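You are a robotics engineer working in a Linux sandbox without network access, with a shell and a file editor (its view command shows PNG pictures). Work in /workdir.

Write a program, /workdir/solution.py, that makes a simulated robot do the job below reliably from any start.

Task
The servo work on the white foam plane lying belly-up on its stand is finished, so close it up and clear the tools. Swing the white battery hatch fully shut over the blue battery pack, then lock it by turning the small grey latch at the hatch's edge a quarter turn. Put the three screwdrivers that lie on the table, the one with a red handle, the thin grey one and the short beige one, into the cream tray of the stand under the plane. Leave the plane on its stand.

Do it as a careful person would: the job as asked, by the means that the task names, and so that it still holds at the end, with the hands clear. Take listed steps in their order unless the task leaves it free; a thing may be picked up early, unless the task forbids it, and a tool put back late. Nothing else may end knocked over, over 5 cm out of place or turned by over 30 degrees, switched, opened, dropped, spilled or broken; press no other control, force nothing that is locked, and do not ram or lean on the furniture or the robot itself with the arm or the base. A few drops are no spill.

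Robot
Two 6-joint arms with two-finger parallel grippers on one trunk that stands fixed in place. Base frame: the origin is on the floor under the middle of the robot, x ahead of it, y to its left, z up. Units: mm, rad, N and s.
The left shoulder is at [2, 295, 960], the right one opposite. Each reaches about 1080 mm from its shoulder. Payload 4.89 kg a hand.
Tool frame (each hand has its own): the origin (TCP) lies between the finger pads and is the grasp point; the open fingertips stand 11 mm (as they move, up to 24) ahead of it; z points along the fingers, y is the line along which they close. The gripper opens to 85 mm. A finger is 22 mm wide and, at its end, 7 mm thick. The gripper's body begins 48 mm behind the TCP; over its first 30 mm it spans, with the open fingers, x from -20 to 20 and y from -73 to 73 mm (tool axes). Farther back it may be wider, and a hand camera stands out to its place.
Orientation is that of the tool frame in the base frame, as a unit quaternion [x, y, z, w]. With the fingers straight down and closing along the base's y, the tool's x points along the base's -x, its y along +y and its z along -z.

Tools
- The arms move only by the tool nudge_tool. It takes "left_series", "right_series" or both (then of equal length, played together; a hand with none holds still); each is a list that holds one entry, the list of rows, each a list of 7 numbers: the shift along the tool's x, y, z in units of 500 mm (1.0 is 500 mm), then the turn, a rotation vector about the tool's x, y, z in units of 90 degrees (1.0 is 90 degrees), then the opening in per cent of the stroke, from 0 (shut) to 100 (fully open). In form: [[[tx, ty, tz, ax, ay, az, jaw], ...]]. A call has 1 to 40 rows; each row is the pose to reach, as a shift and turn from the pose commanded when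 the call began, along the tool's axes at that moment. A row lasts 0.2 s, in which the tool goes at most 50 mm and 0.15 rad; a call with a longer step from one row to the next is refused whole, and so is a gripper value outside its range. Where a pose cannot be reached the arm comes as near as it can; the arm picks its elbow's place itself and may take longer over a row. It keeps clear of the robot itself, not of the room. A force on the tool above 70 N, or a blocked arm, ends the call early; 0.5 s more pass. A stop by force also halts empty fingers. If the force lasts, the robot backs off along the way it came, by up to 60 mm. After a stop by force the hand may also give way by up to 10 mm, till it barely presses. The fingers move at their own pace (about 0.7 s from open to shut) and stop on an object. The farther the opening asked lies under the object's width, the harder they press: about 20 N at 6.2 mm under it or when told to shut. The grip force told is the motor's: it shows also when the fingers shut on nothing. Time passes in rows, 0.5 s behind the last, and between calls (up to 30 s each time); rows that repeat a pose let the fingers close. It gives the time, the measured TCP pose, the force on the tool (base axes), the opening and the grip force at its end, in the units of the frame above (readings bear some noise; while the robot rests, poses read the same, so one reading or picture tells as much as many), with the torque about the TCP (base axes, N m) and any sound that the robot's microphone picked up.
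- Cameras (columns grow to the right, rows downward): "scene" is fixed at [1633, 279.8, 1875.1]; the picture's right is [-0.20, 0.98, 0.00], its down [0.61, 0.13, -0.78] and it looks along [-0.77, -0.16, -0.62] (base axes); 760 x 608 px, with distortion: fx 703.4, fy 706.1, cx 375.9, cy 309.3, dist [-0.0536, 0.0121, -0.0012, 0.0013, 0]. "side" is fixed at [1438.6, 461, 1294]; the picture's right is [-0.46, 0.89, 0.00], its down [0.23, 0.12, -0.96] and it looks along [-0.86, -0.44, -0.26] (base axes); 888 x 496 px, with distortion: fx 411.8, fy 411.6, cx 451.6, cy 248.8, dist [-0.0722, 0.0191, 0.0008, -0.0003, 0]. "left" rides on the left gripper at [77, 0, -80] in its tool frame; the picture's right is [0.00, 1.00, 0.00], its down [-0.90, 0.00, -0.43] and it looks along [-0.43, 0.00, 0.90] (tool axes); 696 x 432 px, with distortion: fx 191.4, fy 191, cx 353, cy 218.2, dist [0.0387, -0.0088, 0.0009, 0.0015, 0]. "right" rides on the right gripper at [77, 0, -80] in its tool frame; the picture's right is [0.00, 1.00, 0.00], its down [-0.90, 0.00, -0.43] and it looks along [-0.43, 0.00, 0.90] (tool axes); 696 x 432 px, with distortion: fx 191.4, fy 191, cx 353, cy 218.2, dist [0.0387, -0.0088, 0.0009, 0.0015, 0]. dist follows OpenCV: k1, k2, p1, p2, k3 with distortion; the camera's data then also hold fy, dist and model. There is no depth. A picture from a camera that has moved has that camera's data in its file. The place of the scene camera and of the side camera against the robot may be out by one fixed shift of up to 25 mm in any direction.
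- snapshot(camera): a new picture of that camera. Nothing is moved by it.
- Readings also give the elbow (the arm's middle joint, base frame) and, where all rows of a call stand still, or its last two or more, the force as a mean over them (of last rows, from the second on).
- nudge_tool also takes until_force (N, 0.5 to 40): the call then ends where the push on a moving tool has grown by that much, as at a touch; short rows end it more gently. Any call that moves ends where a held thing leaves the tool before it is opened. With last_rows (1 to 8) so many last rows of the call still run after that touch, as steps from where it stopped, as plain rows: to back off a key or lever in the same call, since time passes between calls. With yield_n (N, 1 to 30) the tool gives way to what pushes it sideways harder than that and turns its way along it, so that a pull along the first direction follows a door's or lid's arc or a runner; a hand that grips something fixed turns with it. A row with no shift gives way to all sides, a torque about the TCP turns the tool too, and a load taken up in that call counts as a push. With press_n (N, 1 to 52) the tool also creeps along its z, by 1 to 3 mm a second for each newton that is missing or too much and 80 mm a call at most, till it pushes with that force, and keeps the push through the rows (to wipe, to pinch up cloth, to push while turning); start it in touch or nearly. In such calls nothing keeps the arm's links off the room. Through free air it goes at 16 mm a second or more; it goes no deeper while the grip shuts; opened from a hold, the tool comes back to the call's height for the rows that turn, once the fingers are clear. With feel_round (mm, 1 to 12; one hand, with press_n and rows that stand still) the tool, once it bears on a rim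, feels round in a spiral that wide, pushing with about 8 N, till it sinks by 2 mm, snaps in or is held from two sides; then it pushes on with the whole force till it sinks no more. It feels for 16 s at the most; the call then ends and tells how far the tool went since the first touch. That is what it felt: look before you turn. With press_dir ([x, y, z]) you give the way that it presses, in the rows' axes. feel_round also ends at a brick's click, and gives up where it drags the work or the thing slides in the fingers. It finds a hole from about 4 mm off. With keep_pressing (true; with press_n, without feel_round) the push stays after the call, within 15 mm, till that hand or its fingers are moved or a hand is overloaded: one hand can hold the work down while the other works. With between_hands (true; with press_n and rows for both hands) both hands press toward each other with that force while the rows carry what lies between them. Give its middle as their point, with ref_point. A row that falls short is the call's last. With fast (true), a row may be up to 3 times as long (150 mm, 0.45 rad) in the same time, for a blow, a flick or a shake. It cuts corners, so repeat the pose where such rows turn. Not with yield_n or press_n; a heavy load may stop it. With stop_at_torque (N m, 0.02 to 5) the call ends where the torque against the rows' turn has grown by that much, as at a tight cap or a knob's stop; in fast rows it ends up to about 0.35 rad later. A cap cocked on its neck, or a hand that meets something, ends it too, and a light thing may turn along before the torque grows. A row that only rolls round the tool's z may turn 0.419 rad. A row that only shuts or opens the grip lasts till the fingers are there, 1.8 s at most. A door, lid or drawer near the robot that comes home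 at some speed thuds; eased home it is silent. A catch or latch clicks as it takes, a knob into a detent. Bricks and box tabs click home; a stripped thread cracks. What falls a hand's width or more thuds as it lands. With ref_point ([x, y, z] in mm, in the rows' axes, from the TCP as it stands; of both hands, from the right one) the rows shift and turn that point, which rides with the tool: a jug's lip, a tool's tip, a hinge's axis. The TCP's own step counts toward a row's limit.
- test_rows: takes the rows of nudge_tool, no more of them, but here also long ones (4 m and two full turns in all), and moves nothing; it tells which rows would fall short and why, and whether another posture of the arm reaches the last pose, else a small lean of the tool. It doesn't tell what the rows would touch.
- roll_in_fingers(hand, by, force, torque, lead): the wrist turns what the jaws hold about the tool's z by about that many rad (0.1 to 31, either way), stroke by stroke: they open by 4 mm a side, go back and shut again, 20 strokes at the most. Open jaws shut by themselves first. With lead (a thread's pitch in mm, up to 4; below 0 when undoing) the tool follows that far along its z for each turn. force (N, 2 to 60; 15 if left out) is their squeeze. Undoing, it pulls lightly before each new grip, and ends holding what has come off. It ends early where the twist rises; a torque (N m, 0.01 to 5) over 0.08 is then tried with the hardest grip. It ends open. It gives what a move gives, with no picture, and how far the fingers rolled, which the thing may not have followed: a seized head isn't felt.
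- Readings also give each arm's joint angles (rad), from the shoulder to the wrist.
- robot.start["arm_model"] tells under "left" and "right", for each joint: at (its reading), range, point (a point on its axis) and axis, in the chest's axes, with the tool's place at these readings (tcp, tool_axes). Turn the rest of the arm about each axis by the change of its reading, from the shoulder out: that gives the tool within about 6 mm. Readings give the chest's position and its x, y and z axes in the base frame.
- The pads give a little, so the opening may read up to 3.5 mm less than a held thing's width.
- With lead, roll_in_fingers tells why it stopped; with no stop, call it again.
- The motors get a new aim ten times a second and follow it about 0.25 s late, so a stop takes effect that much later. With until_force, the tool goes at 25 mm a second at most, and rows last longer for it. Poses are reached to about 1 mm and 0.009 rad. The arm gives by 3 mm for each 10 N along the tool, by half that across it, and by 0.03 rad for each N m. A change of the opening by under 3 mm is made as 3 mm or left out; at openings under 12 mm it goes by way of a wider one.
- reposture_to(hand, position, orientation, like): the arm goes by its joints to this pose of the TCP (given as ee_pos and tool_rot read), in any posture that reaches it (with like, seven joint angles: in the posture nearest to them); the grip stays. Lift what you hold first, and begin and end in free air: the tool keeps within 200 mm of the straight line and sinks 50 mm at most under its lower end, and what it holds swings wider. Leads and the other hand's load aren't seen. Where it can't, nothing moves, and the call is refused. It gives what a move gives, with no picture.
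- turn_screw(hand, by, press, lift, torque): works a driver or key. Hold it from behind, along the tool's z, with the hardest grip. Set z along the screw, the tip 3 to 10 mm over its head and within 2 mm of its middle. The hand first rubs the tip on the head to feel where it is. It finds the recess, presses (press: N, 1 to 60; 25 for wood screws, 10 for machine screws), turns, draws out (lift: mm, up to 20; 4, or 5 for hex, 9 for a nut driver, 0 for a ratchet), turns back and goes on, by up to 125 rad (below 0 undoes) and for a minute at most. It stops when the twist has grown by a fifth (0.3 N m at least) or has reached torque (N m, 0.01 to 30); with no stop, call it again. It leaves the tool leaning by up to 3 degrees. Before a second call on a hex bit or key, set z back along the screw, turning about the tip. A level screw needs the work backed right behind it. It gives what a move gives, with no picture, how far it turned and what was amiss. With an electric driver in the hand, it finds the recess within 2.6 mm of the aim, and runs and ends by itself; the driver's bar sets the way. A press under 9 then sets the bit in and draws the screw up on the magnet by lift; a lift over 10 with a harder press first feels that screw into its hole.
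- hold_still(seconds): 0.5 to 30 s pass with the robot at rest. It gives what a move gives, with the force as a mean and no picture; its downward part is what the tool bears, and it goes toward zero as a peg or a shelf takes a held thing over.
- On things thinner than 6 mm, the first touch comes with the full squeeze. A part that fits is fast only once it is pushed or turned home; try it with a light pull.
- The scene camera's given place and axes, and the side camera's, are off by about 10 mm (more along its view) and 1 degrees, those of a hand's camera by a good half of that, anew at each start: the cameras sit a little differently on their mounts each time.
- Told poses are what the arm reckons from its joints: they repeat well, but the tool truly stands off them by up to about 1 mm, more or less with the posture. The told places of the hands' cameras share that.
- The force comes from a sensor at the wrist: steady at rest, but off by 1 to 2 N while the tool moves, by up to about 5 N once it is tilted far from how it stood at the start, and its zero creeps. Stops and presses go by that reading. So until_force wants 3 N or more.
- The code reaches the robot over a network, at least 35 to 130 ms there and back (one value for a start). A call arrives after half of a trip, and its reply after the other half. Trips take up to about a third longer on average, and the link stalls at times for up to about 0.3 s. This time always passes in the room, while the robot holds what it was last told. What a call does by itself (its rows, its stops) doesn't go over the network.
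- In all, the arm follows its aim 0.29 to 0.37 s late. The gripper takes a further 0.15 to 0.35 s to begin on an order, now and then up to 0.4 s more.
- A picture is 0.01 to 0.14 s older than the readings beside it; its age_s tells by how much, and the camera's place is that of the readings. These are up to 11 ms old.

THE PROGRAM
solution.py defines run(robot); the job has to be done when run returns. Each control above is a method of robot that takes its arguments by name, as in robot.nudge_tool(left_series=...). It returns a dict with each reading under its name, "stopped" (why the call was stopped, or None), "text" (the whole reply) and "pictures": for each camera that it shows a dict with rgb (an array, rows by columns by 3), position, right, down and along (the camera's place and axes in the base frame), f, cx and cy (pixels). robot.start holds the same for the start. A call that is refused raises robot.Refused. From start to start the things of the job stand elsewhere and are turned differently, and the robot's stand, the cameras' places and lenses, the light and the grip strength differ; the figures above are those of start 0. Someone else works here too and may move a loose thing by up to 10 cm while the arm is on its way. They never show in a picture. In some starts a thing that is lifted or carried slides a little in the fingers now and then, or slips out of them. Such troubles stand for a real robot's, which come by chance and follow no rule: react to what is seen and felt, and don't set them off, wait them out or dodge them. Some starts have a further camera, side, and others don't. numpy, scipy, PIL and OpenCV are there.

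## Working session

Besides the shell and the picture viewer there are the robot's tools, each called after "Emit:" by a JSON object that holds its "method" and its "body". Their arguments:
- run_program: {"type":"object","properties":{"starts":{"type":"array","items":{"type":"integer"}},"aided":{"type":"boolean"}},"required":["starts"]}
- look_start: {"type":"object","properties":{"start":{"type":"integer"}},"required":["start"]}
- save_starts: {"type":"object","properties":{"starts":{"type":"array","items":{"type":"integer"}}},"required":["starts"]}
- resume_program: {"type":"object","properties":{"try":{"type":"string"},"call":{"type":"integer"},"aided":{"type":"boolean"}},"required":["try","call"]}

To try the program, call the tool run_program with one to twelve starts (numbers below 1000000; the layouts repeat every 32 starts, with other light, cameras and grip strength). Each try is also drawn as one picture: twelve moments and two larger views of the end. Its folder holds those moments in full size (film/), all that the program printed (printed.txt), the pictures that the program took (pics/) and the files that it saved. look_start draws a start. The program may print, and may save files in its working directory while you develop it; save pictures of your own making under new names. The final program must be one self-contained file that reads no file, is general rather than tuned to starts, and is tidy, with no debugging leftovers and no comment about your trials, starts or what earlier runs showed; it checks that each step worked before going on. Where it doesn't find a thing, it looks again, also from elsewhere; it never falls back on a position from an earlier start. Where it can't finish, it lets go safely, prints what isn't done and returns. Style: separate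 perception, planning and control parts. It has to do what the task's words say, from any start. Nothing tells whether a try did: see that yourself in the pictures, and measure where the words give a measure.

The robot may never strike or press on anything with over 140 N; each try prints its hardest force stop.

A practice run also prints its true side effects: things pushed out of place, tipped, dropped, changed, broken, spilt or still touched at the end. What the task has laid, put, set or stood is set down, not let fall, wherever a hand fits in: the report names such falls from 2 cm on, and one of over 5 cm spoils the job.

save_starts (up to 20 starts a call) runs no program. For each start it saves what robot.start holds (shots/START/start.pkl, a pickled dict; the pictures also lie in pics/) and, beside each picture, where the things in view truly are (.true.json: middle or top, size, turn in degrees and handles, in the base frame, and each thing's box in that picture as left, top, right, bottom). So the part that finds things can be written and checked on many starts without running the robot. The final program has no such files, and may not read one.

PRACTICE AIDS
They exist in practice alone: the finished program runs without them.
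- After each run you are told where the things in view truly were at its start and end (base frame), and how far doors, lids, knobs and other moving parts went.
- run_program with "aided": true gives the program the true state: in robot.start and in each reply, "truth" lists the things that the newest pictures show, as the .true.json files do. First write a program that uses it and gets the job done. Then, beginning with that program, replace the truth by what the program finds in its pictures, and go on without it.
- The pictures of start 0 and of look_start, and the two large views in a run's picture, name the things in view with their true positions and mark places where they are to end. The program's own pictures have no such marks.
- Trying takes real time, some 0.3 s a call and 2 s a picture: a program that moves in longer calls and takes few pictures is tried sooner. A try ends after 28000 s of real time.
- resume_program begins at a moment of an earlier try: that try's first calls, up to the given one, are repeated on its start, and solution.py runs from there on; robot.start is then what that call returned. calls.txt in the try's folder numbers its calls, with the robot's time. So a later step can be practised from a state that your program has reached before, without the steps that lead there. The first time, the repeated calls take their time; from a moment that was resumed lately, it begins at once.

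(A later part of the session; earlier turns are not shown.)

```bash
cd /workdir; mkdir -p dev out; cat > dev/summ.py <<'E'
import pickle,json,glob,numpy as np,cv2
for s in range(32):
    try: d=pickle.load(open(f'shots/{s}/start.pkl','rb'))
    except: continue
    T={}
    for f in glob.glob(f'shots/{s}/pics/*.true.json'):
        for t in json.load(open(f))['things']: T[t['name']]=t
    print(s,list(d['pictures']),d['left_ee_pos'],d['right_ee_pos'],d['chest position'],d['pictures']['scene']['position'])
    for n in ['foam trainer plane','parts tray','flat screwdriver','fine screwdriver','pocket screwdriver']:
        if n in T: print('   ',n,T[n]['centre'],T[n]['yaw'],T[n]['size'],T[n]['foot_top_z'])
    for n in ['battery hatch','hatch latch']:
        if n in T: print('   ',n,T[n]['pivot'],T[n]['axis'],T[n]['now'],T[n]['handles'])
E
python3 dev/summ.py
```

```text
0 ['scene', 'right', 'left', 'side'] [365.1, 131.1, 1319.4] [353.2, -159.7, 1377.3] [-0.1, 0.1, 960.1] [1633.   279.8 1875.1]
    foam trainer plane [589.0, -76.0, 1037.0] 170.0 [777.0, 400.0, 328.0] [851.0, 1223.0]
    parts tray [741.0, -72.0, 797.0] 168.0 [212.0, 300.0, 34.0] [780.0, 814.0]
    flat screwdriver [758.0, 361.0, 770.0] 117.0 [160.0, 22.0, 19.0] [760.0, 779.0]
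    fine screwdriver [716.0, 232.0, 768.0] 135.0 [155.0, 18.0, 16.0] [760.0, 776.0]
    pocket screwdriver [640.0, 166.0, 766.0] 135.0 [90.0, 14.0, 12.0] [760.0, 772.0]
    battery hatch [719.0, -147.0, 1120.0] [0.98, -0.17, -0.05] 80.0 [[725.0, -139.0, 1209.0]]
    hatch latch [649.0, -89.0, 1126.0] [0.04, -0.03, 1.0] 90.0 [[650.0, -89.0, 1134.0]]
1 ['scene', 'right', 'left', 'side'] [340.7, 185.0, 1342.4] [272.2, -526.0, 1348.6] [0.0, 0.0, 960.0] [1168.5   56.4 1865.5]
    parts tray [741.0, -72.0, 797.0] 168.0 [212.0, 300.0, 34.0] [780.0, 814.0]
    flat screwdriver [776.0, 322.0, 770.0] -54.0 [160.0, 22.0, 19.0] [760.0, 779.0]
    fine screwdriver [716.0, 232.0, 768.0] 135.0 [155.0, 18.0, 16.0] [760.0, 776.0]
    pocket screwdriver [640.0, 166.0, 766.0] 135.0 [90.0, 14.0, 12.0] [760.0, 772.0]
    battery hatch [719.0, -147.0, 1120.0] [0.98, -0.17, -0.05] 80.0 [[725.0, -139.0, 1209.0]]
    hatch latch [649.0, -89.0, 1126.0] [0.04, -0.03, 1.0] 90.0 [[650.0, -89.0, 1134.0]]
2 ['scene', 'right', 'left', 'side'] [337.6, 191.8, 1319.2] [270.6, -526.8, 1319.3] [0.1, 0.0, 960.1] [ 924.3 1292.5 2159.1]
    parts tray [741.0, -72.0, 797.0] 168.0 [212.0, 300.0, 34.0] [780.0, 814.0]
    flat screwdriver [823.0, 315.0, 770.0] -37.0 [160.0, 22.0, 19.0] [760.0, 779.0]
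    fine screwdriver [716.0, 232.0, 768.0] 135.0 [155.0, 18.0, 16.0] [760.0, 776.0]
    pocket screwdriver [640.0, 166.0, 766.0] 135.0 [90.0, 14.0, 12.0] [760.0, 772.0]
    battery hatch [719.0, -147.0, 1120.0] [0.98, -0.17, -0.05] 80.0 [[725.0, -139.0, 1209.0]]
    hatch latch [649.0, -89.0, 1126.0] [0.04, -0.03, 1.0] 90.0 [[650.0, -89.0, 1134.0]]
3 ['scene', 'right', 'left', 'side'] [354.5, 158.3, 1319.4] [356.7, -150.4, 1355.9] [-0.0, 0.1, 960.0] [1447.7  727.3 1806.7]
    foam trainer plane [554.0, -41.0, 1037.0] 170.0 [777.0, 400.0, 328.0] [851.0, 1223.0]
    parts tray [705.0, -36.0, 797.0] 168.0 [212.0, 300.0, 34.0] [780.0, 814.0]
    flat screwdriver [761.0, 363.0, 770.0] 95.0 [160.0, 22.0, 19.0] [760.0, 779.0]
    fine screwdriver [681.0, 267.0, 768.0] 135.0 [155.0, 18.0, 16.0] [760.0, 776.0]
    pocket screwdriver [605.0, 202.0, 766.0] 135.0 [90.0, 14.0, 12.0] [760.0, 772.0]
    battery hatch [684.0, -111.0, 1120.0] [0.98, -0.17, -0.05] 80.0 [[689.0, -104.0, 1209.0]]
    hatch latch [614.0, -54.0, 1126.0] [0.04, -0.03, 1.0] 90.0 [[614.0, -54.0, 1134.0]]
4 ['scene', 'right', 'left', 'side'] [362.2, 139.7, 1373.8] [272.3, -525.6, 1318.8] [0.1, -0.1, 960.1] [ 753.9  964.5 1994.4]
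    parts tray [741.0, -72.0, 797.0] 168.0 [212.0, 300.0, 34.0] [780.0, 814.0]
    flat screwdriver [871.0, 311.0, 770.0] -56.0 [160.0, 22.0, 19.0] [760.0, 779.0]
    fine screwdriver [716.0, 232.0, 768.0] 135.0 [155.0, 18.0, 16.0] [760.0, 776.0]
    pocket screwdriver [640.0, 166.0, 766.0] 135.0 [90.0, 14.0, 12.0] [760.0, 772.0]
    battery hatch [719.0, -147.0, 1120.0] [0.98, -0.17, -0.05] 80.0 [[725.0, -139.0, 1209.0]]
    hatch latch [649.0, -89.0, 1126.0] [0.04, -0.03, 1.0] 90.0 [[650.0, -89.0, 1134.0]]
5 ['scene', 'right', 'left', 'side'] [353.0, 160.9, 1319.6] [352.6, -163.1, 1319.6] [-0.0, -0.1, 959.9] [1358.   338.3 2092.4]
    foam trainer plane [589.0, -76.0, 1037.0] 170.0 [777.0, 400.0, 328.0] [851.0, 1223.0]
    parts tray [741.0, -72.0, 797.0] 168.0 [212.0, 300.0, 34.0] [780.0, 814.0]
    flat screwdriver [839.0, 259.0, 770.0] -8.0 [160.0, 22.0, 19.0] [760.0, 779.0]
    fine screwdriver [716.0, 232.0, 768.0] 135.0 [155.0, 18.0, 16.0] [760.0, 776.0]
    pocket screwdriver [640.0, 166.0, 766.0] 135.0 [90.0, 14.0, 12.0] [760.0, 772.0]
    battery hatch [719.0, -147.0, 1120.0] [0.98, -0.17, -0.05] 80.0 [[725.0, -139.0, 1209.0]]
    hatch latch [649.0, -89.0, 1126.0] [0.04, -0.03, 1.0] 90.0 [[650.0, -89.0, 1134.0]]
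6 ['scene', 'right', 'left', 'side'] [363.1, 137.1, 1319.4] [354.5, -157.6, 1319.5] [-0.0, 0.1, 960.1] [ 740.5  571.5 1830.3]
    foam trainer plane [589.0, -76.0, 1037.0] 170.0 [777.0, 400.0, 328.0] [851.0, 1223.0]
    parts tray [741.0, -72.0, 797.0] 168.0 [212.0, 300.0, 34.0] [780.0, 814.0]
    flat screwdriver [836.0, 278.0, 770.0] 6.0 [160.0, 22.0, 19.0] [760.0, 779.0]
    fine screwdriver [716.0, 232.0, 768.0] 135.0 [155.0, 18.0, 16.0] [760.0, 776.0]
    pocket screwdriver [640.0, 166.0, 766.0] 135.0 [90.0, 14.0, 12.0] [760.0, 772.0]
    battery hatch [719.0, -147.0, 1120.0] [0.98, -0.17, -0.05] 80.0 [[725.0, -139.0, 1209.0]]
    hatch latch [649.0, -89.0, 1126.0] [0.04, -0.03, 1.0] 90.0 [[650.0, -89.0, 1134.0]]
7 ['scene', 'right', 'left', 'side'] [346.6, 174.1, 1319.1] [378.2, -86.0, 1319.2] [0.1, 0.0, 960.1] [1176.4   98.2 1794.5]
    foam trainer plane [554.0, -41.0, 1037.0] 170.0 [777.0, 400.0, 328.0] [851.0, 1223.0]
    parts tray [705.0, -36.0, 797.0] 168.0 [212.0, 300.0, 34.0] [780.0, 814.0]
    flat screwdriver [774.0, 302.0, 770.0] -12.0 [160.0, 22.0, 19.0] [760.0, 779.0]
    fine screwdriver [681.0, 267.0, 768.0] 135.0 [155.0, 18.0, 16.0] [760.0, 776.0]
    pocket screwdriver [605.0, 202.0, 766.0] 135.0 [90.0, 14.0, 12.0] [760.0, 772.0]
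    battery hatch [684.0, -111.0, 1120.0] [0.98, -0.17, -0.05] 80.0 [[689.0, -104.0, 1209.0]]
    hatch latch [614.0, -54.0, 1126.0] [0.04, -0.03, 1.0] 90.0 [[614.0, -54.0, 1134.0]]
8 ['scene', 'right', 'left', 'side'] [355.9, 154.5, 1319.4] [379.4, -80.5, 1319.1] [-0.1, 0.0, 959.9] [1231.4  293.3 1737.1]
    foam trainer plane [554.0, -41.0, 1037.0] 170.0 [777.0, 400.0, 328.0] [851.0, 1223.0]
    parts tray [705.0, -36.0, 797.0] 168.0 [212.0, 300.0, 34.0] [780.0, 814.0]
    flat screwdriver [717.0, 370.0, 770.0] 170.0 [160.0, 22.0, 19.0] [760.0, 779.0]
    fine screwdriver [681.0, 267.0, 768.0] 135.0 [155.0, 18.0, 16.0] [760.0, 776.0]
    pocket screwdriver [605.0, 202.0, 766.0] 135.0 [90.0, 14.0, 12.0] [760.0, 772.0]
    battery hatch [684.0, -111.0, 1120.0] [0.98, -0.17, -0.05] 80.0 [[689.0, -104.0, 1209.0]]
    hatch latch [614.0, -54.0, 1126.0] [0.04, -0.03, 1.0] 90.0 [[614.0, -54.0, 1134.0]]
9 ['scene', 'right', 'left', 'side'] [362.5, 138.0, 1320.4] [366.5, -127.9, 1378.9] [0.0, 0.0, 959.8] [1070.4  686.2 1584.7]
    foam trainer plane [589.0, -76.0, 1037.0] 170.0 [777.0, 400.0, 328.0] [851.0, 1223.0]
    parts tray [741.0, -72.0, 797.0] 168.0 [212.0, 300.0, 34.0] [780.0, 814.0]
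    flat screwdriver [780.0, 337.0, 770.0] 97.0 [160.0, 22.0, 19.0] [760.0, 779.0]
    fine screwdriver [716.0, 232.0, 768.0] 135.0 [155.0, 18.0, 16.0] [760.0, 776.0]
    pocket screwdriver [640.0, 166.0, 766.0] 135.0 [90.0, 14.0, 12.0] [760.0, 772.0]
    battery hatch [719.0, -147.0, 1120.0] [0.98, -0.17, -0.05] 80.0 [[725.0, -139.0, 1209.0]]
    hatch latch [649.0, -89.0, 1126.0] [0.04, -0.03, 1.0] 90.0 [[650.0, -89.0, 1134.0]]
10 ['scene', 'right', 'left', 'side'] [327.0, 209.3, 1319.5] [359.7, -145.8, 1366.4] [0.0, 0.2, 960.1] [1391.1   71.9 1584.3]
    foam trainer plane [554.0, -41.0, 1037.0] 170.0 [777.0, 400.0, 328.0] [851.0, 1223.0]
    parts tray [705.0, -36.0, 797.0] 168.0 [212.0, 300.0, 34.0] [780.0, 814.0]
    flat screwdriver [740.0, 365.0, 770.0] 3.0 [160.0, 22.0, 19.0] [760.0, 779.0]
    fine screwdriver [681.0, 267.0, 768.0] 135.0 [155.0, 18.0, 16.0] [760.0, 776.0]
    pocket screwdriver [605.0, 202.0, 766.0] 135.0 [90.0, 14.0, 12.0] [760.0, 772.0]
    battery hatch [684.0, -111.0, 1120.0] [0.98, -0.17, -0.05] 80.0 [[689.0, -104.0, 1209.0]]
    hatch latch [614.0, -54.0, 1126.0] [0.04, -0.03, 1.0] 90.0 [[614.0, -54.0, 1134.0]]
11 ['scene', 'right', 'left', 'side'] [354.8, 157.9, 1319.4] [363.3, -137.1, 1378.5] [-0.0, 0.1, 960.1] [1042.4  603.1 1641.2]
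    foam trainer plane [589.0, -76.0, 1037.0] 170.0 [777.0, 400.0, 328.0] [851.0, 1223.0]
    parts tray [741.0, -72.0, 797.0] 168.0 [212.0, 300.0, 34.0] [780.0, 814.0]
    flat screwdriver [820.0, 279.0, 770.0] -55.0 [160.0, 22.0, 19.0] [760.0, 779.0]
    fine screwdriver [716.0, 232.0, 768.0] 135.0 [155.0, 18.0, 16.0] [760.0, 776.0]
    pocket screwdriver [640.0, 166.0, 766.0] 135.0 [90.0, 14.0, 12.0] [760.0, 772.0]
    battery hatch [719.0, -147.0, 1120.0] [0.98, -0.17, -0.05] 80.0 [[725.0, -139.0, 1209.0]]
    hatch latch [649.0, -89.0, 1126.0] [0.04, -0.03, 1.0] 90.0 [[650.0, -89.0, 1134.0]]
12 ['scene', 'right', 'left', 'side'] [345.3, 176.4, 1341.4] [268.4, -528.7, 1319.1] [0.1, 0.0, 959.8] [ 441.3  759.5 1798.9]
    parts tray [741.0, -72.0, 797.0] 168.0 [212.0, 300.0, 34.0] [780.0, 814.0]
    flat screwdriver [923.0, 283.0, 770.0] -130.0 [160.0, 22.0, 19.0] [760.0, 779.0]
    fine screwdriver [716.0, 232.0, 768.0] 135.0 [155.0, 18.0, 16.0] [760.0, 776.0]
    pocket screwdriver [640.0, 166.0, 766.0] 135.0 [90.0, 14.0, 12.0] [760.0, 772.0]
    battery hatch [719.0, -147.0, 1120.0] [0.98, -0.17, -0.05] 80.0 [[725.0, -139.0, 1209.0]]
    hatch latch [649.0, -89.0, 1126.0] [0.04, -0.03, 1.0] 90.0 [[650.0, -89.0, 1134.0]]
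13 ['scene', 'right', 'left', 'side'] [351.5, 164.6, 1319.0] [374.9, -99.5, 1319.0] [0.1, -0.0, 960.1] [1297.2  509.8 1691.1]
    foam trainer plane [589.0, -76.0, 1037.0] 170.0 [777.0, 400.0, 328.0] [851.0, 1223.0]
    parts tray [741.0, -72.0, 797.0] 168.0 [212.0, 300.0, 34.0] [780.0, 814.0]
    flat screwdriver [933.0, 307.0, 770.0] -137.0 [160.0, 22.0, 19.0] [760.0, 779.0]
    fine screwdriver [716.0, 232.0, 768.0] 135.0 [155.0, 18.0, 16.0] [760.0, 776.0]
    pocket screwdriver [640.0, 166.0, 766.0] 135.0 [90.0, 14.0, 12.0] [760.0, 772.0]
    battery hatch [719.0, -147.0, 1120.0] [0.98, -0.17, -0.05] 80.0 [[725.0, -139.0, 1209.0]]
    hatch latch [649.0, -89.0, 1126.0] [0.04, -0.03, 1.0] 90.0 [[650.0, -89.0, 1134.0]]
14 ['scene', 'right', 'left', 'side'] [338.4, 189.5, 1319.0] [364.1, -134.1, 1319.1] [-0.1, 0.1, 960.0] [1414.   251.9 1581.2]
    foam trainer plane [554.0, -41.0, 1037.0] 170.0 [777.0, 400.0, 328.0] [851.0, 1223.0]
    parts tray [705.0, -36.0, 797.0] 168.0 [212.0, 300.0, 34.0] [780.0, 814.0]
    flat screwdriver [754.0, 426.0, 770.0] -28.0 [160.0, 22.0, 19.0] [760.0, 779.0]
    fine screwdriver [681.0, 267.0, 768.0] 135.0 [155.0, 18.0, 16.0] [760.0, 776.0]
    pocket screwdriver [605.0, 202.0, 766.0] 135.0 [90.0, 14.0, 12.0] [760.0, 772.0]
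    battery hatch [684.0, -111.0, 1120.0] [0.98, -0.17, -0.05] 80.0 [[689.0, -104.0, 1209.0]]
    hatch latch [614.0, -54.0, 1126.0] [0.04, -0.03, 1.0] 90.0 [[614.0, -54.0, 1134.0]]
15 ['scene', 'right', 'left', 'side'] [363.0, 136.7, 1319.4] [270.5, -528.0, 1319.2] [-0.0, -0.0, 960.0] [ 927.9  594.6 1693.1]
    foam trainer plane [589.0, -76.0, 1037.0] 170.0 [777.0, 400.0, 328.0] [851.0, 1223.0]
    parts tray [741.0, -72.0, 797.0] 168.0 [212.0, 300.0, 34.0] [780.0, 814.0]
    flat screwdriver [779.0, 285.0, 770.0] -34.0 [160.0, 22.0, 19.0] [760.0, 779.0]
    fine screwdriver [716.0, 232.0, 768.0] 135.0 [155.0, 18.0, 16.0] [760.0, 776.0]
    pocket screwdriver [640.0, 166.0, 766.0] 135.0 [90.0, 14.0, 12.0] [760.0, 772.0]
    battery hatch [719.0, -147.0, 1120.0] [0.98, -0.17, -0.05] 80.0 [[725.0, -139.0, 1209.0]]
    hatch latch [649.0, -89.0, 1126.0] [0.04, -0.03, 1.0] 90.0 [[650.0, -89.0, 1134.0]]
16 ['scene', 'right', 'left', 'side'] [351.1, 165.0, 1318.8] [359.5, -146.9, 1372.7] [0.0, 0.1, 960.0] [1377.3  403.9 1543.4]
    foam trainer plane [589.0, -76.0, 1037.0] 170.0 [777.0, 400.0, 328.0] [851.0, 1223.0]
    parts tray [741.0, -72.0, 797.0] 168.0 [212.0, 300.0, 34.0] [780.0, 814.0]
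    flat screwdriver [833.0, 347.0, 770.0] 152.0 [160.0, 22.0, 19.0] [760.0, 779.0]
    fine screwdriver [716.0, 232.0, 768.0] 135.0 [155.0, 18.0, 16.0] [760.0, 776.0]
    pocket screwdriver [640.0, 166.0, 766.0] 135.0 [90.0, 14.0, 12.0] [760.0, 772.0]
    battery hatch [719.0, -147.0, 1120.0] [0.98, -0.17, -0.05] 80.0 [[725.0, -139.0, 1209.0]]
    hatch latch [649.0, -89.0, 1126.0] [0.04, -0.03, 1.0] 90.0 [[650.0, -89.0, 1134.0]]
17 ['scene', 'right', 'left', 'side'] [336.7, 193.0, 1319.8] [366.3, -128.3, 1374.7] [0.1, -0.1, 959.9] [1205.2  455.3 1705. ]
    foam trainer plane [589.0, -76.0, 1037.0] 170.0 [777.0, 400.0, 328.0] [851.0, 1223.0]
    parts tray [741.0, -72.0, 797.0] 168.0 [212.0, 300.0, 34.0] [780.0, 814.0]
    flat screwdriver [846.0, 309.0, 770.0] -19.0 [160.0, 22.0, 19.0] [760.0, 779.0]
    fine screwdriver [716.0, 232.0, 768.0] 135.0 [155.0, 18.0, 16.0] [760.0, 776.0]
    pocket screwdriver [640.0, 166.0, 766.0] 135.0 [90.0, 14.0, 12.0] [760.0, 772.0]
    battery hatch [719.0, -147.0, 1120.0] [0.98, -0.17, -0.05] 80.0 [[725.0, -139.0, 1209.0]]
    hatch latch [649.0, -89.0, 1126.0] [0.04, -0.03, 1.0] 90.0 [[650.0, -89.0, 1134.0]]
18 ['scene', 'right', 'left', 'side'] [348.1, 171.5, 1376.7] [351.6, -163.6, 1318.8] [-0.1, -0.0, 960.0] [ 340.   632.1 1676.8]
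    foam trainer plane [589.0, -76.0, 1037.0] 170.0 [777.0, 400.0, 328.0] [851.0, 1223.0]
    parts tray [741.0, -72.0, 797.0] 168.0 [212.0, 300.0, 34.0] [780.0, 814.0]
    flat screwdriver [766.0, 304.0, 770.0] 125.0 [160.0, 22.0, 19.0] [760.0, 779.0]
    fine screwdriver [716.0, 232.0, 768.0] 135.0 [155.0, 18.0, 16.0] [760.0, 776.0]
    pocket screwdriver [640.0, 166.0, 766.0] 135.0 [90.0, 14.0, 12.0] [760.0, 772.0]
    battery hatch [719.0, -147.0, 1120.0] [0.98, -0.17, -0.05] 80.0 [[725.0, -139.0, 1209.0]]
    hatch latch [649.0, -89.0, 1126.0] [0.04, -0.03, 1.0] 90.0 [[650.0, -89.0, 1134.0]]
19 ['scene', 'right', 'left', 'side'] [359.4, 146.3, 1363.7] [374.8, -100.7, 1319.0] [-0.0, -0.0, 960.2] [1448.2  764.4 1710.3]
    foam trainer plane [589.0, -76.0, 1037.0] 170.0 [777.0, 400.0, 328.0] [851.0, 1223.0]
    parts tray [741.0, -72.0, 797.0] 168.0 [212.0, 300.0, 34.0] [780.0, 814.0]
    flat screwdriver [751.0, 318.0, 770.0] -49.0 [160.0, 22.0, 19.0] [760.0, 779.0]
    fine screwdriver [716.0, 232.0, 768.0] 135.0 [155.0, 18.0, 16.0] [760.0, 776.0]
    pocket screwdriver [640.0, 166.0, 766.0] 135.0 [90.0, 14.0, 12.0] [760.0, 772.0]
    battery hatch [719.0, -147.0, 1120.0] [0.98, -0.17, -0.05] 80.0 [[725.0, -139.0, 1209.0]]
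    hatch latch [649.0, -89.0, 1126.0] [0.04, -0.03, 1.0] 90.0 [[650.0, -89.0, 1134.0]]
20 ['scene', 'right', 'left', 'side'] [354.7, 157.6, 1319.8] [363.6, -135.8, 1378.4] [0.2, -0.1, 959.8] [ 910.2  679.7 1659.6]
    foam trainer plane [589.0, -76.0, 1037.0] 170.0 [777.0, 400.0, 328.0] [851.0, 1223.0]
    parts tray [741.0, -72.0, 797.0] 168.0 [212.0, 300.0, 34.0] [780.0, 814.0]
    flat screwdriver [762.0, 330.0, 770.0] 125.0 [160.0, 22.0, 19.0] [760.0, 779.0]
    fine screwdriver [716.0, 232.0, 768.0] 135.0 [155.0, 18.0, 16.0] [760.0, 776.0]
    pocket screwdriver [640.0, 166.0, 766.0] 135.0 [90.0, 14.0, 12.0] [760.0, 772.0]
    battery hatch [719.0, -147.0, 1120.0] [0.98, -0.17, -0.05] 80.0 [[725.0, -139.0, 1209.0]]
    hatch latch [649.0, -89.0, 1126.0] [0.04, -0.03, 1.0] 90.0 [[650.0, -89.0, 1134.0]]
21 ['scene', 'right', 'left', 'side'] [350.6, 166.9, 1319.1] [351.5, -164.8, 1318.8] [-0.1, -0.2, 960.1] [ 837.9  536.1 1818.1]
    foam trainer plane [589.0, -76.0, 1037.0] 170.0 [777.0, 400.0, 328.0] [851.0, 1223.0]
    parts tray [741.0, -72.0, 797.0] 168.0 [212.0, 300.0, 34.0] [780.0, 814.0]
    flat screwdriver [737.0, 335.0, 770.0] -34.0 [160.0, 22.0, 19.0] [760.0, 779.0]
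    fine screwdriver [716.0, 232.0, 768.0] 135.0 [155.0, 18.0, 16.0] [760.0, 776.0]
    pocket screwdriver [640.0, 166.0, 766.0] 135.0 [90.0, 14.0, 12.0] [760.0, 772.0]
    battery hatch [719.0, -147.0, 1120.0] [0.98, -0.17, -0.05] 80.0 [[725.0, -139.0, 1209.0]]
    hatch latch [649.0, -89.0, 1126.0] [0.04, -0.03, 1.0] 90.0 [[650.0, -89.0, 1134.0]]
22 ['scene', 'right', 'left', 'side'] [332.5, 200.6, 1359.0] [379.3, -82.1, 1362.1] [-0.1, 0.1, 960.1] [1610.2  321.7 1877.5]
    foam trainer plane [554.0, -41.0, 1037.0] 170.0 [777.0, 400.0, 328.0] [851.0, 1223.0]
    parts tray [705.0, -36.0, 797.0] 168.0 [212.0, 300.0, 34.0] [780.0, 814.0]
    flat screwdriver [728.0, 383.0, 770.0] -114.0 [160.0, 22.0, 19.0] [760.0, 779.0]
    fine screwdriver [681.0, 267.0, 768.0] 135.0 [155.0, 18.0, 16.0] [760.0, 776.0]
    pocket screwdriver [605.0, 202.0, 766.0] 135.0 [90.0, 14.0, 12.0] [760.0, 772.0]
    battery hatch [684.0, -111.0, 1120.0] [0.98, -0.17, -0.05] 80.0 [[689.0, -104.0, 1209.0]]
    hatch latch [614.0, -54.0, 1126.0] [0.04, -0.03, 1.0] 90.0 [[614.0, -54.0, 1134.0]]
23 ['scene', 'right', 'left', 'side'] [367.0, 125.5, 1354.1] [358.7, -147.6, 1369.9] [-0.0, 0.1, 960.0] [ 749.1  551.1 1778.3]
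    foam trainer plane [589.0, -76.0, 1037.0] 170.0 [777.0, 400.0, 328.0] [851.0, 1223.0]
    parts tray [741.0, -72.0, 797.0] 168.0 [212.0, 300.0, 34.0] [780.0, 814.0]
    flat screwdriver [812.0, 256.0, 770.0] 140.0 [160.0, 22.0, 19.0] [760.0, 779.0]
    fine screwdriver [716.0, 232.0, 768.0] 135.0 [155.0, 18.0, 16.0] [760.0, 776.0]
    pocket screwdriver [640.0, 166.0, 766.0] 135.0 [90.0, 14.0, 12.0] [760.0, 772.0]
    battery hatch [719.0, -147.0, 1120.0] [0.98, -0.17, -0.05] 80.0 [[725.0, -139.0, 1209.0]]
    hatch latch [649.0, -89.0, 1126.0] [0.04, -0.03, 1.0] 90.0 [[650.0, -89.0, 1134.0]]
24 ['scene', 'right', 'left', 'side'] [353.1, 160.1, 1319.4] [365.8, -129.9, 1355.9] [0.1, 0.1, 960.0] [ 709.1  636.7 1769.8]
    foam trainer plane [589.0, -76.0, 1037.0] 170.0 [777.0, 400.0, 328.0] [851.0, 1223.0]
    parts tray [741.0, -72.0, 797.0] 168.0 [212.0, 300.0, 34.0] [780.0, 814.0]
    flat screwdriver [842.0, 321.0, 770.0] -49.0 [160.0, 22.0, 19.0] [760.0, 779.0]
    fine screwdriver [716.0, 232.0, 768.0] 135.0 [155.0, 18.0, 16.0] [760.0, 776.0]
    pocket screwdriver [640.0, 166.0, 766.0] 135.0 [90.0, 14.0, 12.0] [760.0, 772.0]
    battery hatch [719.0, -147.0, 1120.0] [0.98, -0.17, -0.05] 80.0 [[725.0, -139.0, 1209.0]]
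    hatch latch [649.0, -89.0, 1126.0] [0.04, -0.03, 1.0] 90.0 [[650.0, -89.0, 1134.0]]
25 ['scene', 'right', 'left', 'side'] [334.6, 196.8, 1375.2] [360.8, -142.8, 1319.1] [-0.1, -0.1, 960.1] [ 868.7  830.9 2038.7]
    foam trainer plane [589.0, -76.0, 1037.0] 170.0 [777.0, 400.0, 328.0] [851.0, 1223.0]
    parts tray [741.0, -72.0, 797.0] 168.0 [212.0, 300.0, 34.0] [780.0, 814.0]
    flat screwdriver [764.0, 324.0, 770.0] -78.0 [160.0, 22.0, 19.0] [760.0, 779.0]
    fine screwdriver [716.0, 232.0, 768.0] 135.0 [155.0, 18.0, 16.0] [760.0, 776.0]
    pocket screwdriver [640.0, 166.0, 766.0] 135.0 [90.0, 14.0, 12.0] [760.0, 772.0]
    battery hatch [719.0, -147.0, 1120.0] [0.98, -0.17, -0.05] 80.0 [[725.0, -139.0, 1209.0]]
    hatch latch [649.0, -89.0, 1126.0] [0.04, -0.03, 1.0] 90.0 [[650.0, -89.0, 1134.0]]
26 ['scene', 'right', 'left', 'side'] [361.7, 140.3, 1319.7] [266.8, -530.5, 1319.1] [0.1, -0.2, 960.1] [ 873.5  486.9 1895.9]
    foam trainer plane [589.0, -76.0, 1037.0] 170.0 [777.0, 400.0, 328.0] [851.0, 1223.0]
    parts tray [741.0, -72.0, 797.0] 168.0 [212.0, 300.0, 34.0] [780.0, 814.0]
    flat screwdriver [835.0, 266.0, 770.0] 179.0 [160.0, 22.0, 19.0] [760.0, 779.0]
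    fine screwdriver [716.0, 232.0, 768.0] 135.0 [155.0, 18.0, 16.0] [760.0, 776.0]
    pocket screwdriver [640.0, 166.0, 766.0] 135.0 [90.0, 14.0, 12.0] [760.0, 772.0]
    battery hatch [719.0, -147.0, 1120.0] [0.98, -0.17, -0.05] 80.0 [[725.0, -139.0, 1209.0]]
    hatch latch [649.0, -89.0, 1126.0] [0.04, -0.03, 1.0] 90.0 [[650.0, -89.0, 1134.0]]
27 ['scene', 'right', 'left', 'side'] [351.1, 165.1, 1319.5] [269.7, -527.4, 1319.4] [-0.0, 0.1, 959.9] [1187.6  501.5 1697. ]
    parts tray [741.0, -72.0, 797.0] 168.0 [212.0, 300.0, 34.0] [780.0, 814.0]
    flat screwdriver [768.0, 349.0, 770.0] 79.0 [160.0, 22.0, 19.0] [760.0, 779.0]
    fine screwdriver [716.0, 232.0, 768.0] 135.0 [155.0, 18.0, 16.0] [760.0, 776.0]
    pocket screwdriver [640.0, 166.0, 766.0] 135.0 [90.0, 14.0, 12.0] [760.0, 772.0]
    battery hatch [719.0, -147.0, 1120.0] [0.98, -0.17, -0.05] 80.0 [[725.0, -139.0, 1209.0]]
    hatch latch [649.0, -89.0, 1126.0] [0.04, -0.03, 1.0] 90.0 [[650.0, -89.0, 1134.0]]
28 ['scene', 'right', 'left', 'side'] [334.0, 196.9, 1319.5] [363.0, -137.4, 1380.1] [0.0, 0.0, 960.1] [1206.4  708.7 2021.7]
    foam trainer plane [589.0, -76.0, 1037.0] 170.0 [777.0, 400.0, 328.0] [851.0, 1223.0]
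    parts tray [741.0, -72.0, 797.0] 168.0 [212.0, 300.0, 34.0] [780.0, 814.0]
    flat screwdriver [856.0, 330.0, 770.0] 140.0 [160.0, 22.0, 19.0] [760.0, 779.0]
    fine screwdriver [716.0, 232.0, 768.0] 135.0 [155.0, 18.0, 16.0] [760.0, 776.0]
    pocket screwdriver [640.0, 166.0, 766.0] 135.0 [90.0, 14.0, 12.0] [760.0, 772.0]
    battery hatch [719.0, -147.0, 1120.0] [0.98, -0.17, -0.05] 80.0 [[725.0, -139.0, 1209.0]]
    hatch latch [649.0, -89.0, 1126.0] [0.04, -0.03, 1.0] 90.0 [[650.0, -89.0, 1134.0]]
29 ['scene', 'right', 'left', 'side'] [337.1, 193.6, 1319.9] [360.5, -143.8, 1319.0] [0.1, 0.0, 960.2] [ 975.8  704.9 1578.7]
    foam trainer plane [589.0, -76.0, 1037.0] 170.0 [777.0, 400.0, 328.0] [851.0, 1223.0]
    parts tray [741.0, -72.0, 797.0] 168.0 [212.0, 300.0, 34.0] [780.0, 814.0]
    flat screwdriver [750.0, 319.0, 770.0] -59.0 [160.0, 22.0, 19.0] [760.0, 779.0]
    fine screwdriver [716.0, 232.0, 768.0] 135.0 [155.0, 18.0, 16.0] [760.0, 776.0]
    pocket screwdriver [640.0, 166.0, 766.0] 135.0 [90.0, 14.0, 12.0] [760.0, 772.0]
    battery hatch [719.0, -147.0, 1120.0] [0.98, -0.17, -0.05] 80.0 [[725.0, -139.0, 1209.0]]
    hatch latch [649.0, -89.0, 1126.0] [0.04, -0.03, 1.0] 90.0 [[650.0, -89.0, 1134.0]]
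30 ['scene', 'right', 'left', 'side'] [342.2, 182.1, 1371.3] [377.7, -88.5, 1319.1] [0.2, 0.0, 959.9] [1089.6  599.6 1693.8]
    foam trainer plane [554.0, -41.0, 1037.0] 170.0 [777.0, 400.0, 328.0] [851.0, 1223.0]
    parts tray [705.0, -36.0, 797.0] 168.0 [212.0, 300.0, 34.0] [780.0, 814.0]
    flat screwdriver [814.0, 339.0, 770.0] -13.0 [160.0, 22.0, 19.0] [760.0, 779.0]
    fine screwdriver [681.0, 267.0, 768.0] 135.0 [155.0, 18.0, 16.0] [760.0, 776.0]
    pocket screwdriver [605.0, 202.0, 766.0] 135.0 [90.0, 14.0, 12.0] [760.0, 772.0]
    battery hatch [684.0, -111.0, 1120.0] [0.98, -0.17, -0.05] 80.0 [[689.0, -104.0, 1209.0]]
    hatch latch [614.0, -54.0, 1126.0] [0.04, -0.03, 1.0] 90.0 [[614.0, -54.0, 1134.0]]
31 ['scene', 'right', 'left', 'side'] [351.4, 164.2, 1374.3] [358.5, -148.4, 1319.2] [-0.1, -0.1, 960.3] [1556.6  274.8 1934.8]
    foam trainer plane [589.0, -76.0, 1037.0] 170.0 [777.0, 400.0, 328.0] [851.0, 1223.0]
    parts tray [741.0, -72.0, 797.0] 168.0 [212.0, 300.0, 34.0] [780.0, 814.0]
    flat screwdriver [812.0, 293.0, 770.0] -82.0 [160.0, 22.0, 19.0] [760.0, 779.0]
    fine screwdriver [716.0, 232.0, 768.0] 135.0 [155.0, 18.0, 16.0] [760.0, 776.0]
    pocket screwdriver [640.0, 166.0, 766.0] 135.0 [90.0, 14.0, 12.0] [760.0, 772.0]
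    battery hatch [719.0, -147.0, 1120.0] [0.98, -0.17, -0.05] 80.0 [[725.0, -139.0, 1209.0]]
    hatch latch [649.0, -89.0, 1126.0] [0.04, -0.03, 1.0] 90.0 [[650.0, -89.0, 1134.0]]
```

```bash
cd /workdir; cat > dev/mont.py <<'E'
import cv2,numpy as np,sys
def mont(files,cols,out,w=None,labels=None):
    ims=[cv2.imread(f) if isinstance(f,str) else f for f in files]
    if w: ims=[cv2.resize(i,(w,int(i.shape[0]*w/i.shape[1])),interpolation=cv2.INTER_AREA if w<i.shape[1] else cv2.INTER_CUBIC) for i in ims]
    H=max(i.shape[0] for i in ims);W=max(i.shape[1] for i in ims)
    rows=(len(ims)+cols-1)//cols
    M=np.zeros((rows*H,cols*W,3),np.uint8)
    for k,i in enumerate(ims):
        r,c=divmod(k,cols); M[r*H:r*H+i.shape[0],c*W:c*W+i.shape[1]]=i
        if labels: cv2.putText(M,str(labels[k]),(c*W+4,r*H+18),0,0.6,(0,255,255),2)
    cv2.imwrite(out,M)
E
python3 -c "
import sys; sys.path.insert(0,'dev')
from mont import *
for k in range(2):
  r=range(16*k,16*k+16)
  mont([f'shots/{s}/pics/000_scene.png' for s in r],4,f'out/scene{k}.png',500,list(r))
import cv2
print([cv2.imread(f'shots/{s}/pics/000_scene.png').shape for s in range(32)])
print([cv2.imread(f'shots/{s}/pics/000_left.png').shape for s in range(32)])
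"
```

```text
[(608, 760, 3), (608, 760, 3), (608, 760, 3), (608, 760, 3), (608, 760, 3), (608, 760, 3), (608, 760, 3), (608, 760, 3), (608, 760, 3), (608, 760, 3), (608, 760, 3), (608, 760, 3), (608, 760, 3), (608, 760, 3), (608, 760, 3), (608, 760, 3), (608, 760, 3), (608, 760, 3), (608, 760, 3), (608, 760, 3), (608, 760, 3), (608, 760, 3), (608, 760, 3), (608, 760, 3), (608, 760, 3), (608, 760, 3), (608, 760, 3), (608, 760, 3), (608, 760, 3), (608, 760, 3), (608, 760, 3), (608, 760, 3)]
[(432, 696, 3), (432, 696, 3), (432, 696, 3), (432, 696, 3), (432, 696, 3), (432, 696, 3), (432, 696, 3), (432, 696, 3), (432, 696, 3), (432, 696, 3), (432, 696, 3), (432, 696, 3), (432, 696, 3), (432, 696, 3), (432, 696, 3), (432, 696, 3), (432, 696, 3), (432, 696, 3), (432, 696, 3), (432, 696, 3), (432, 696, 3), (432, 696, 3), (432, 696, 3), (432, 696, 3), (432, 696, 3), (432, 696, 3), (432, 696, 3), (432, 696, 3), (432, 696, 3), (432, 696, 3), (432, 696, 3), (432, 696, 3)]
```

View /workdir/out/scene0.png

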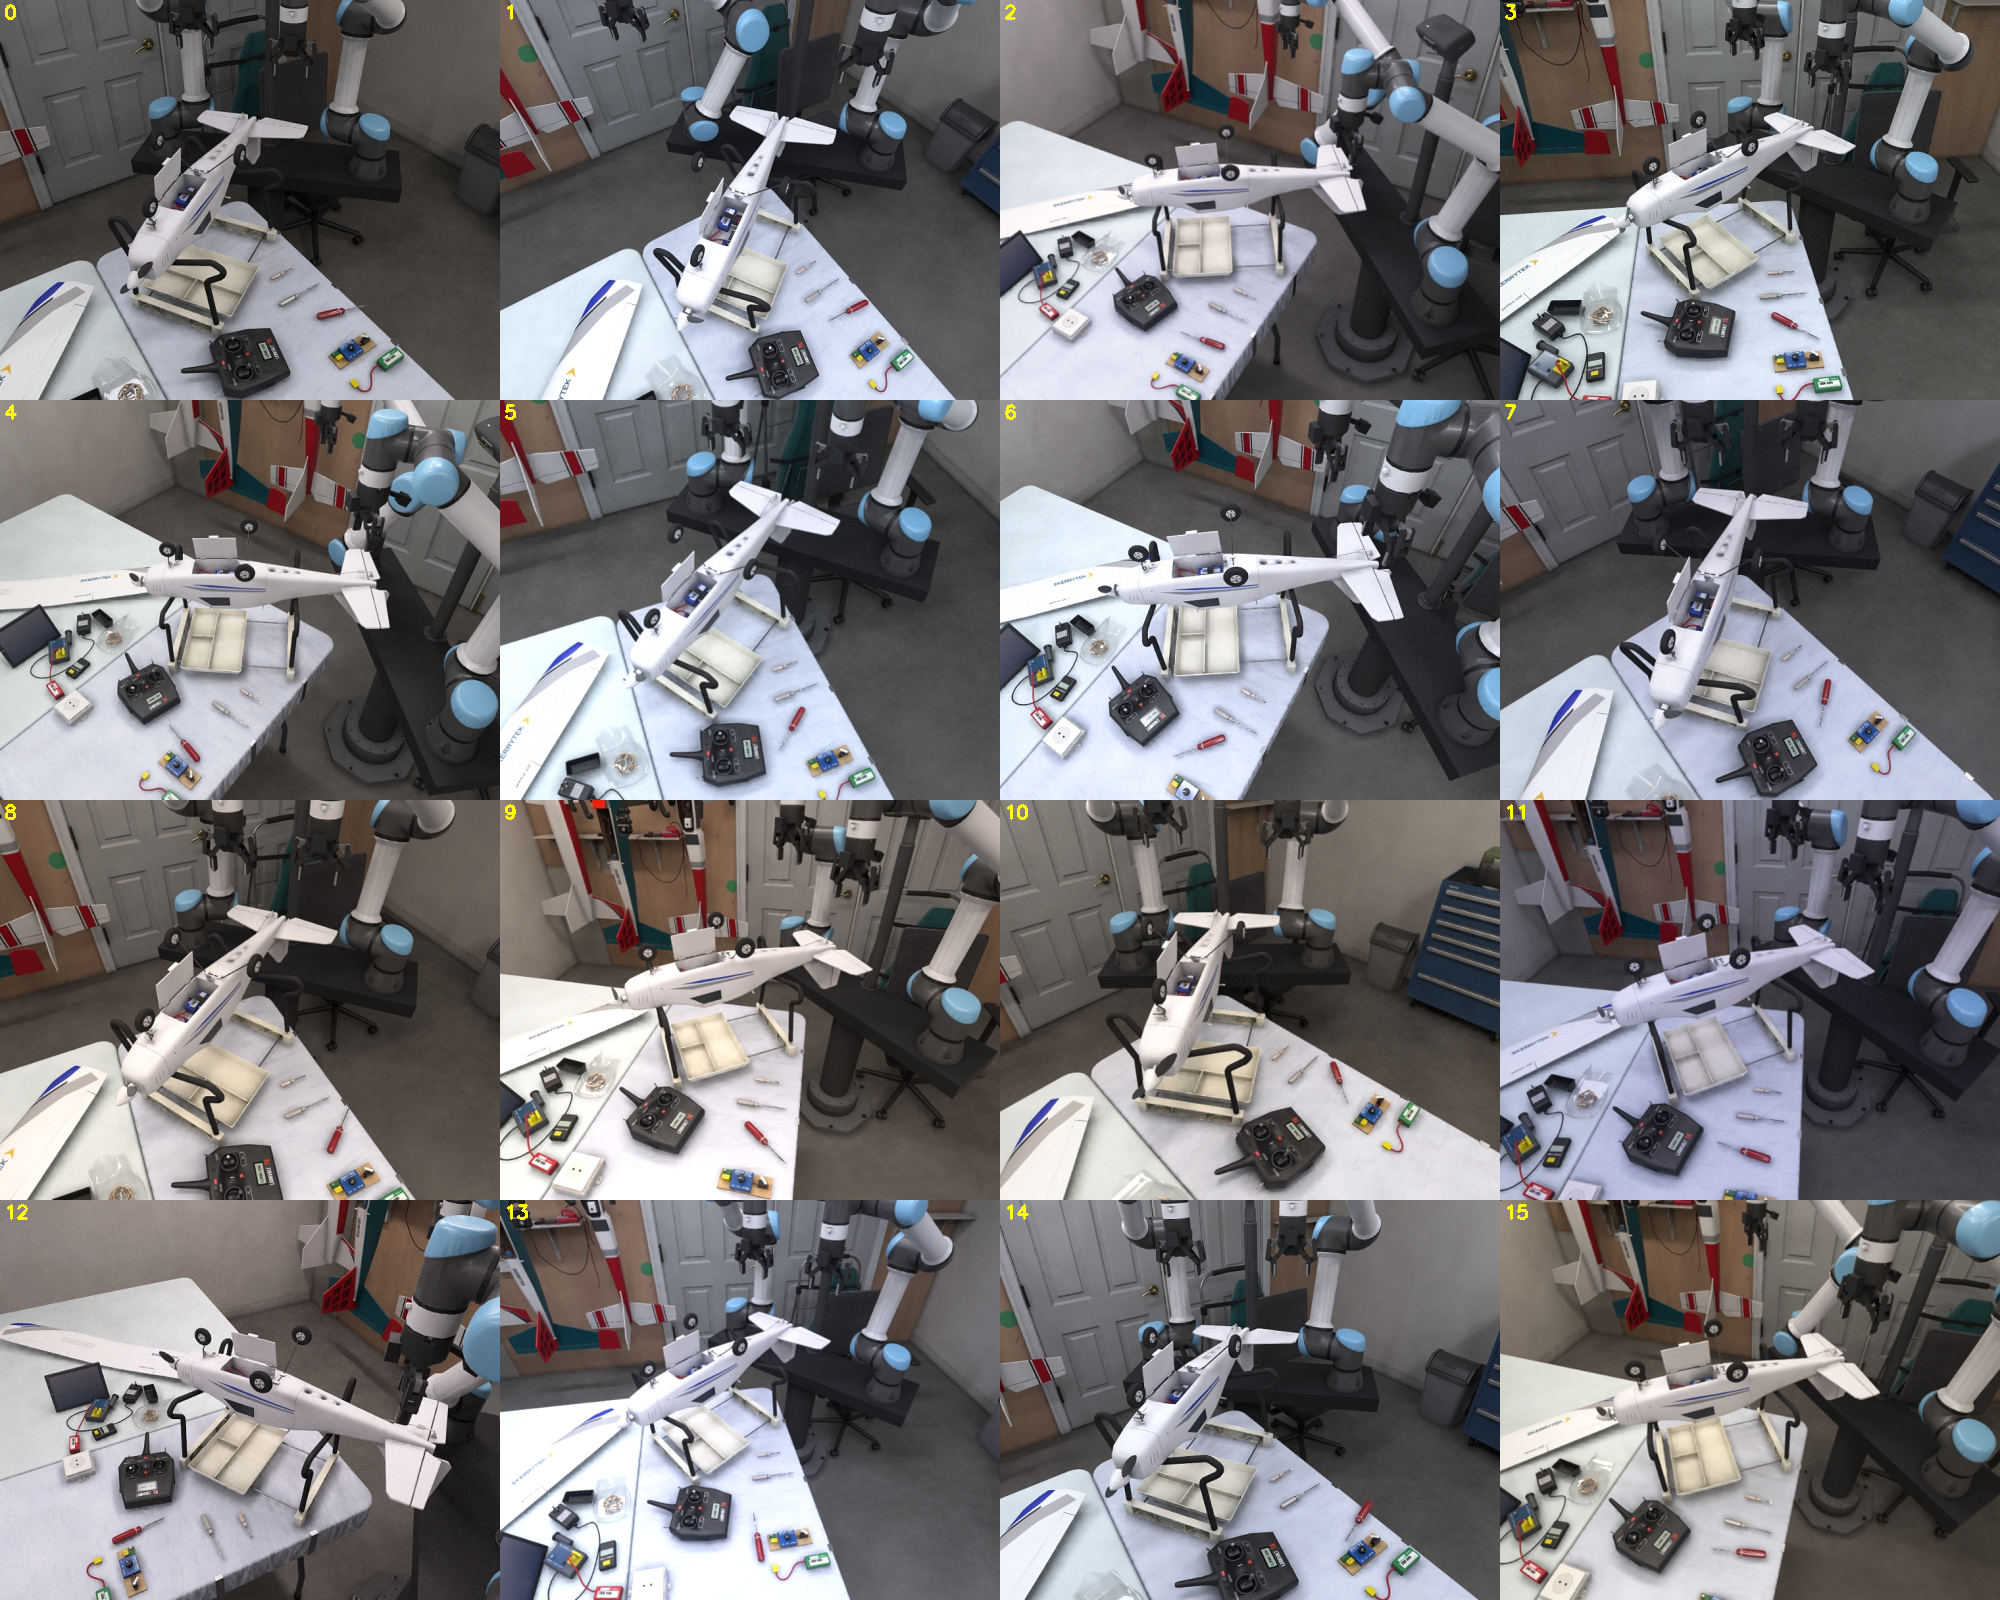

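```bash
cd /workdir; python3 -c "
import sys,json; sys.path.insert(0,'dev')
from mont import *
ims=[]
for s in [6,18,23,24,21,7,9,12]:
  im=cv2.imread(f'shots/{s}/pics/000_scene.png')
  T={t['name']:t for t in json.load(open(f'shots/{s}/pics/000_scene.true.json'))['things']}
  b=T['battery hatch']['box']; cx=(b[0]+b[2])//2; cy=(b[1]+b[3])//2+15
  ims.append(im[max(cy-80,0):cy+80,cx-110:cx+110])
mont(ims,3,'out/a.png',660)
"
```

```text
(no output)
```

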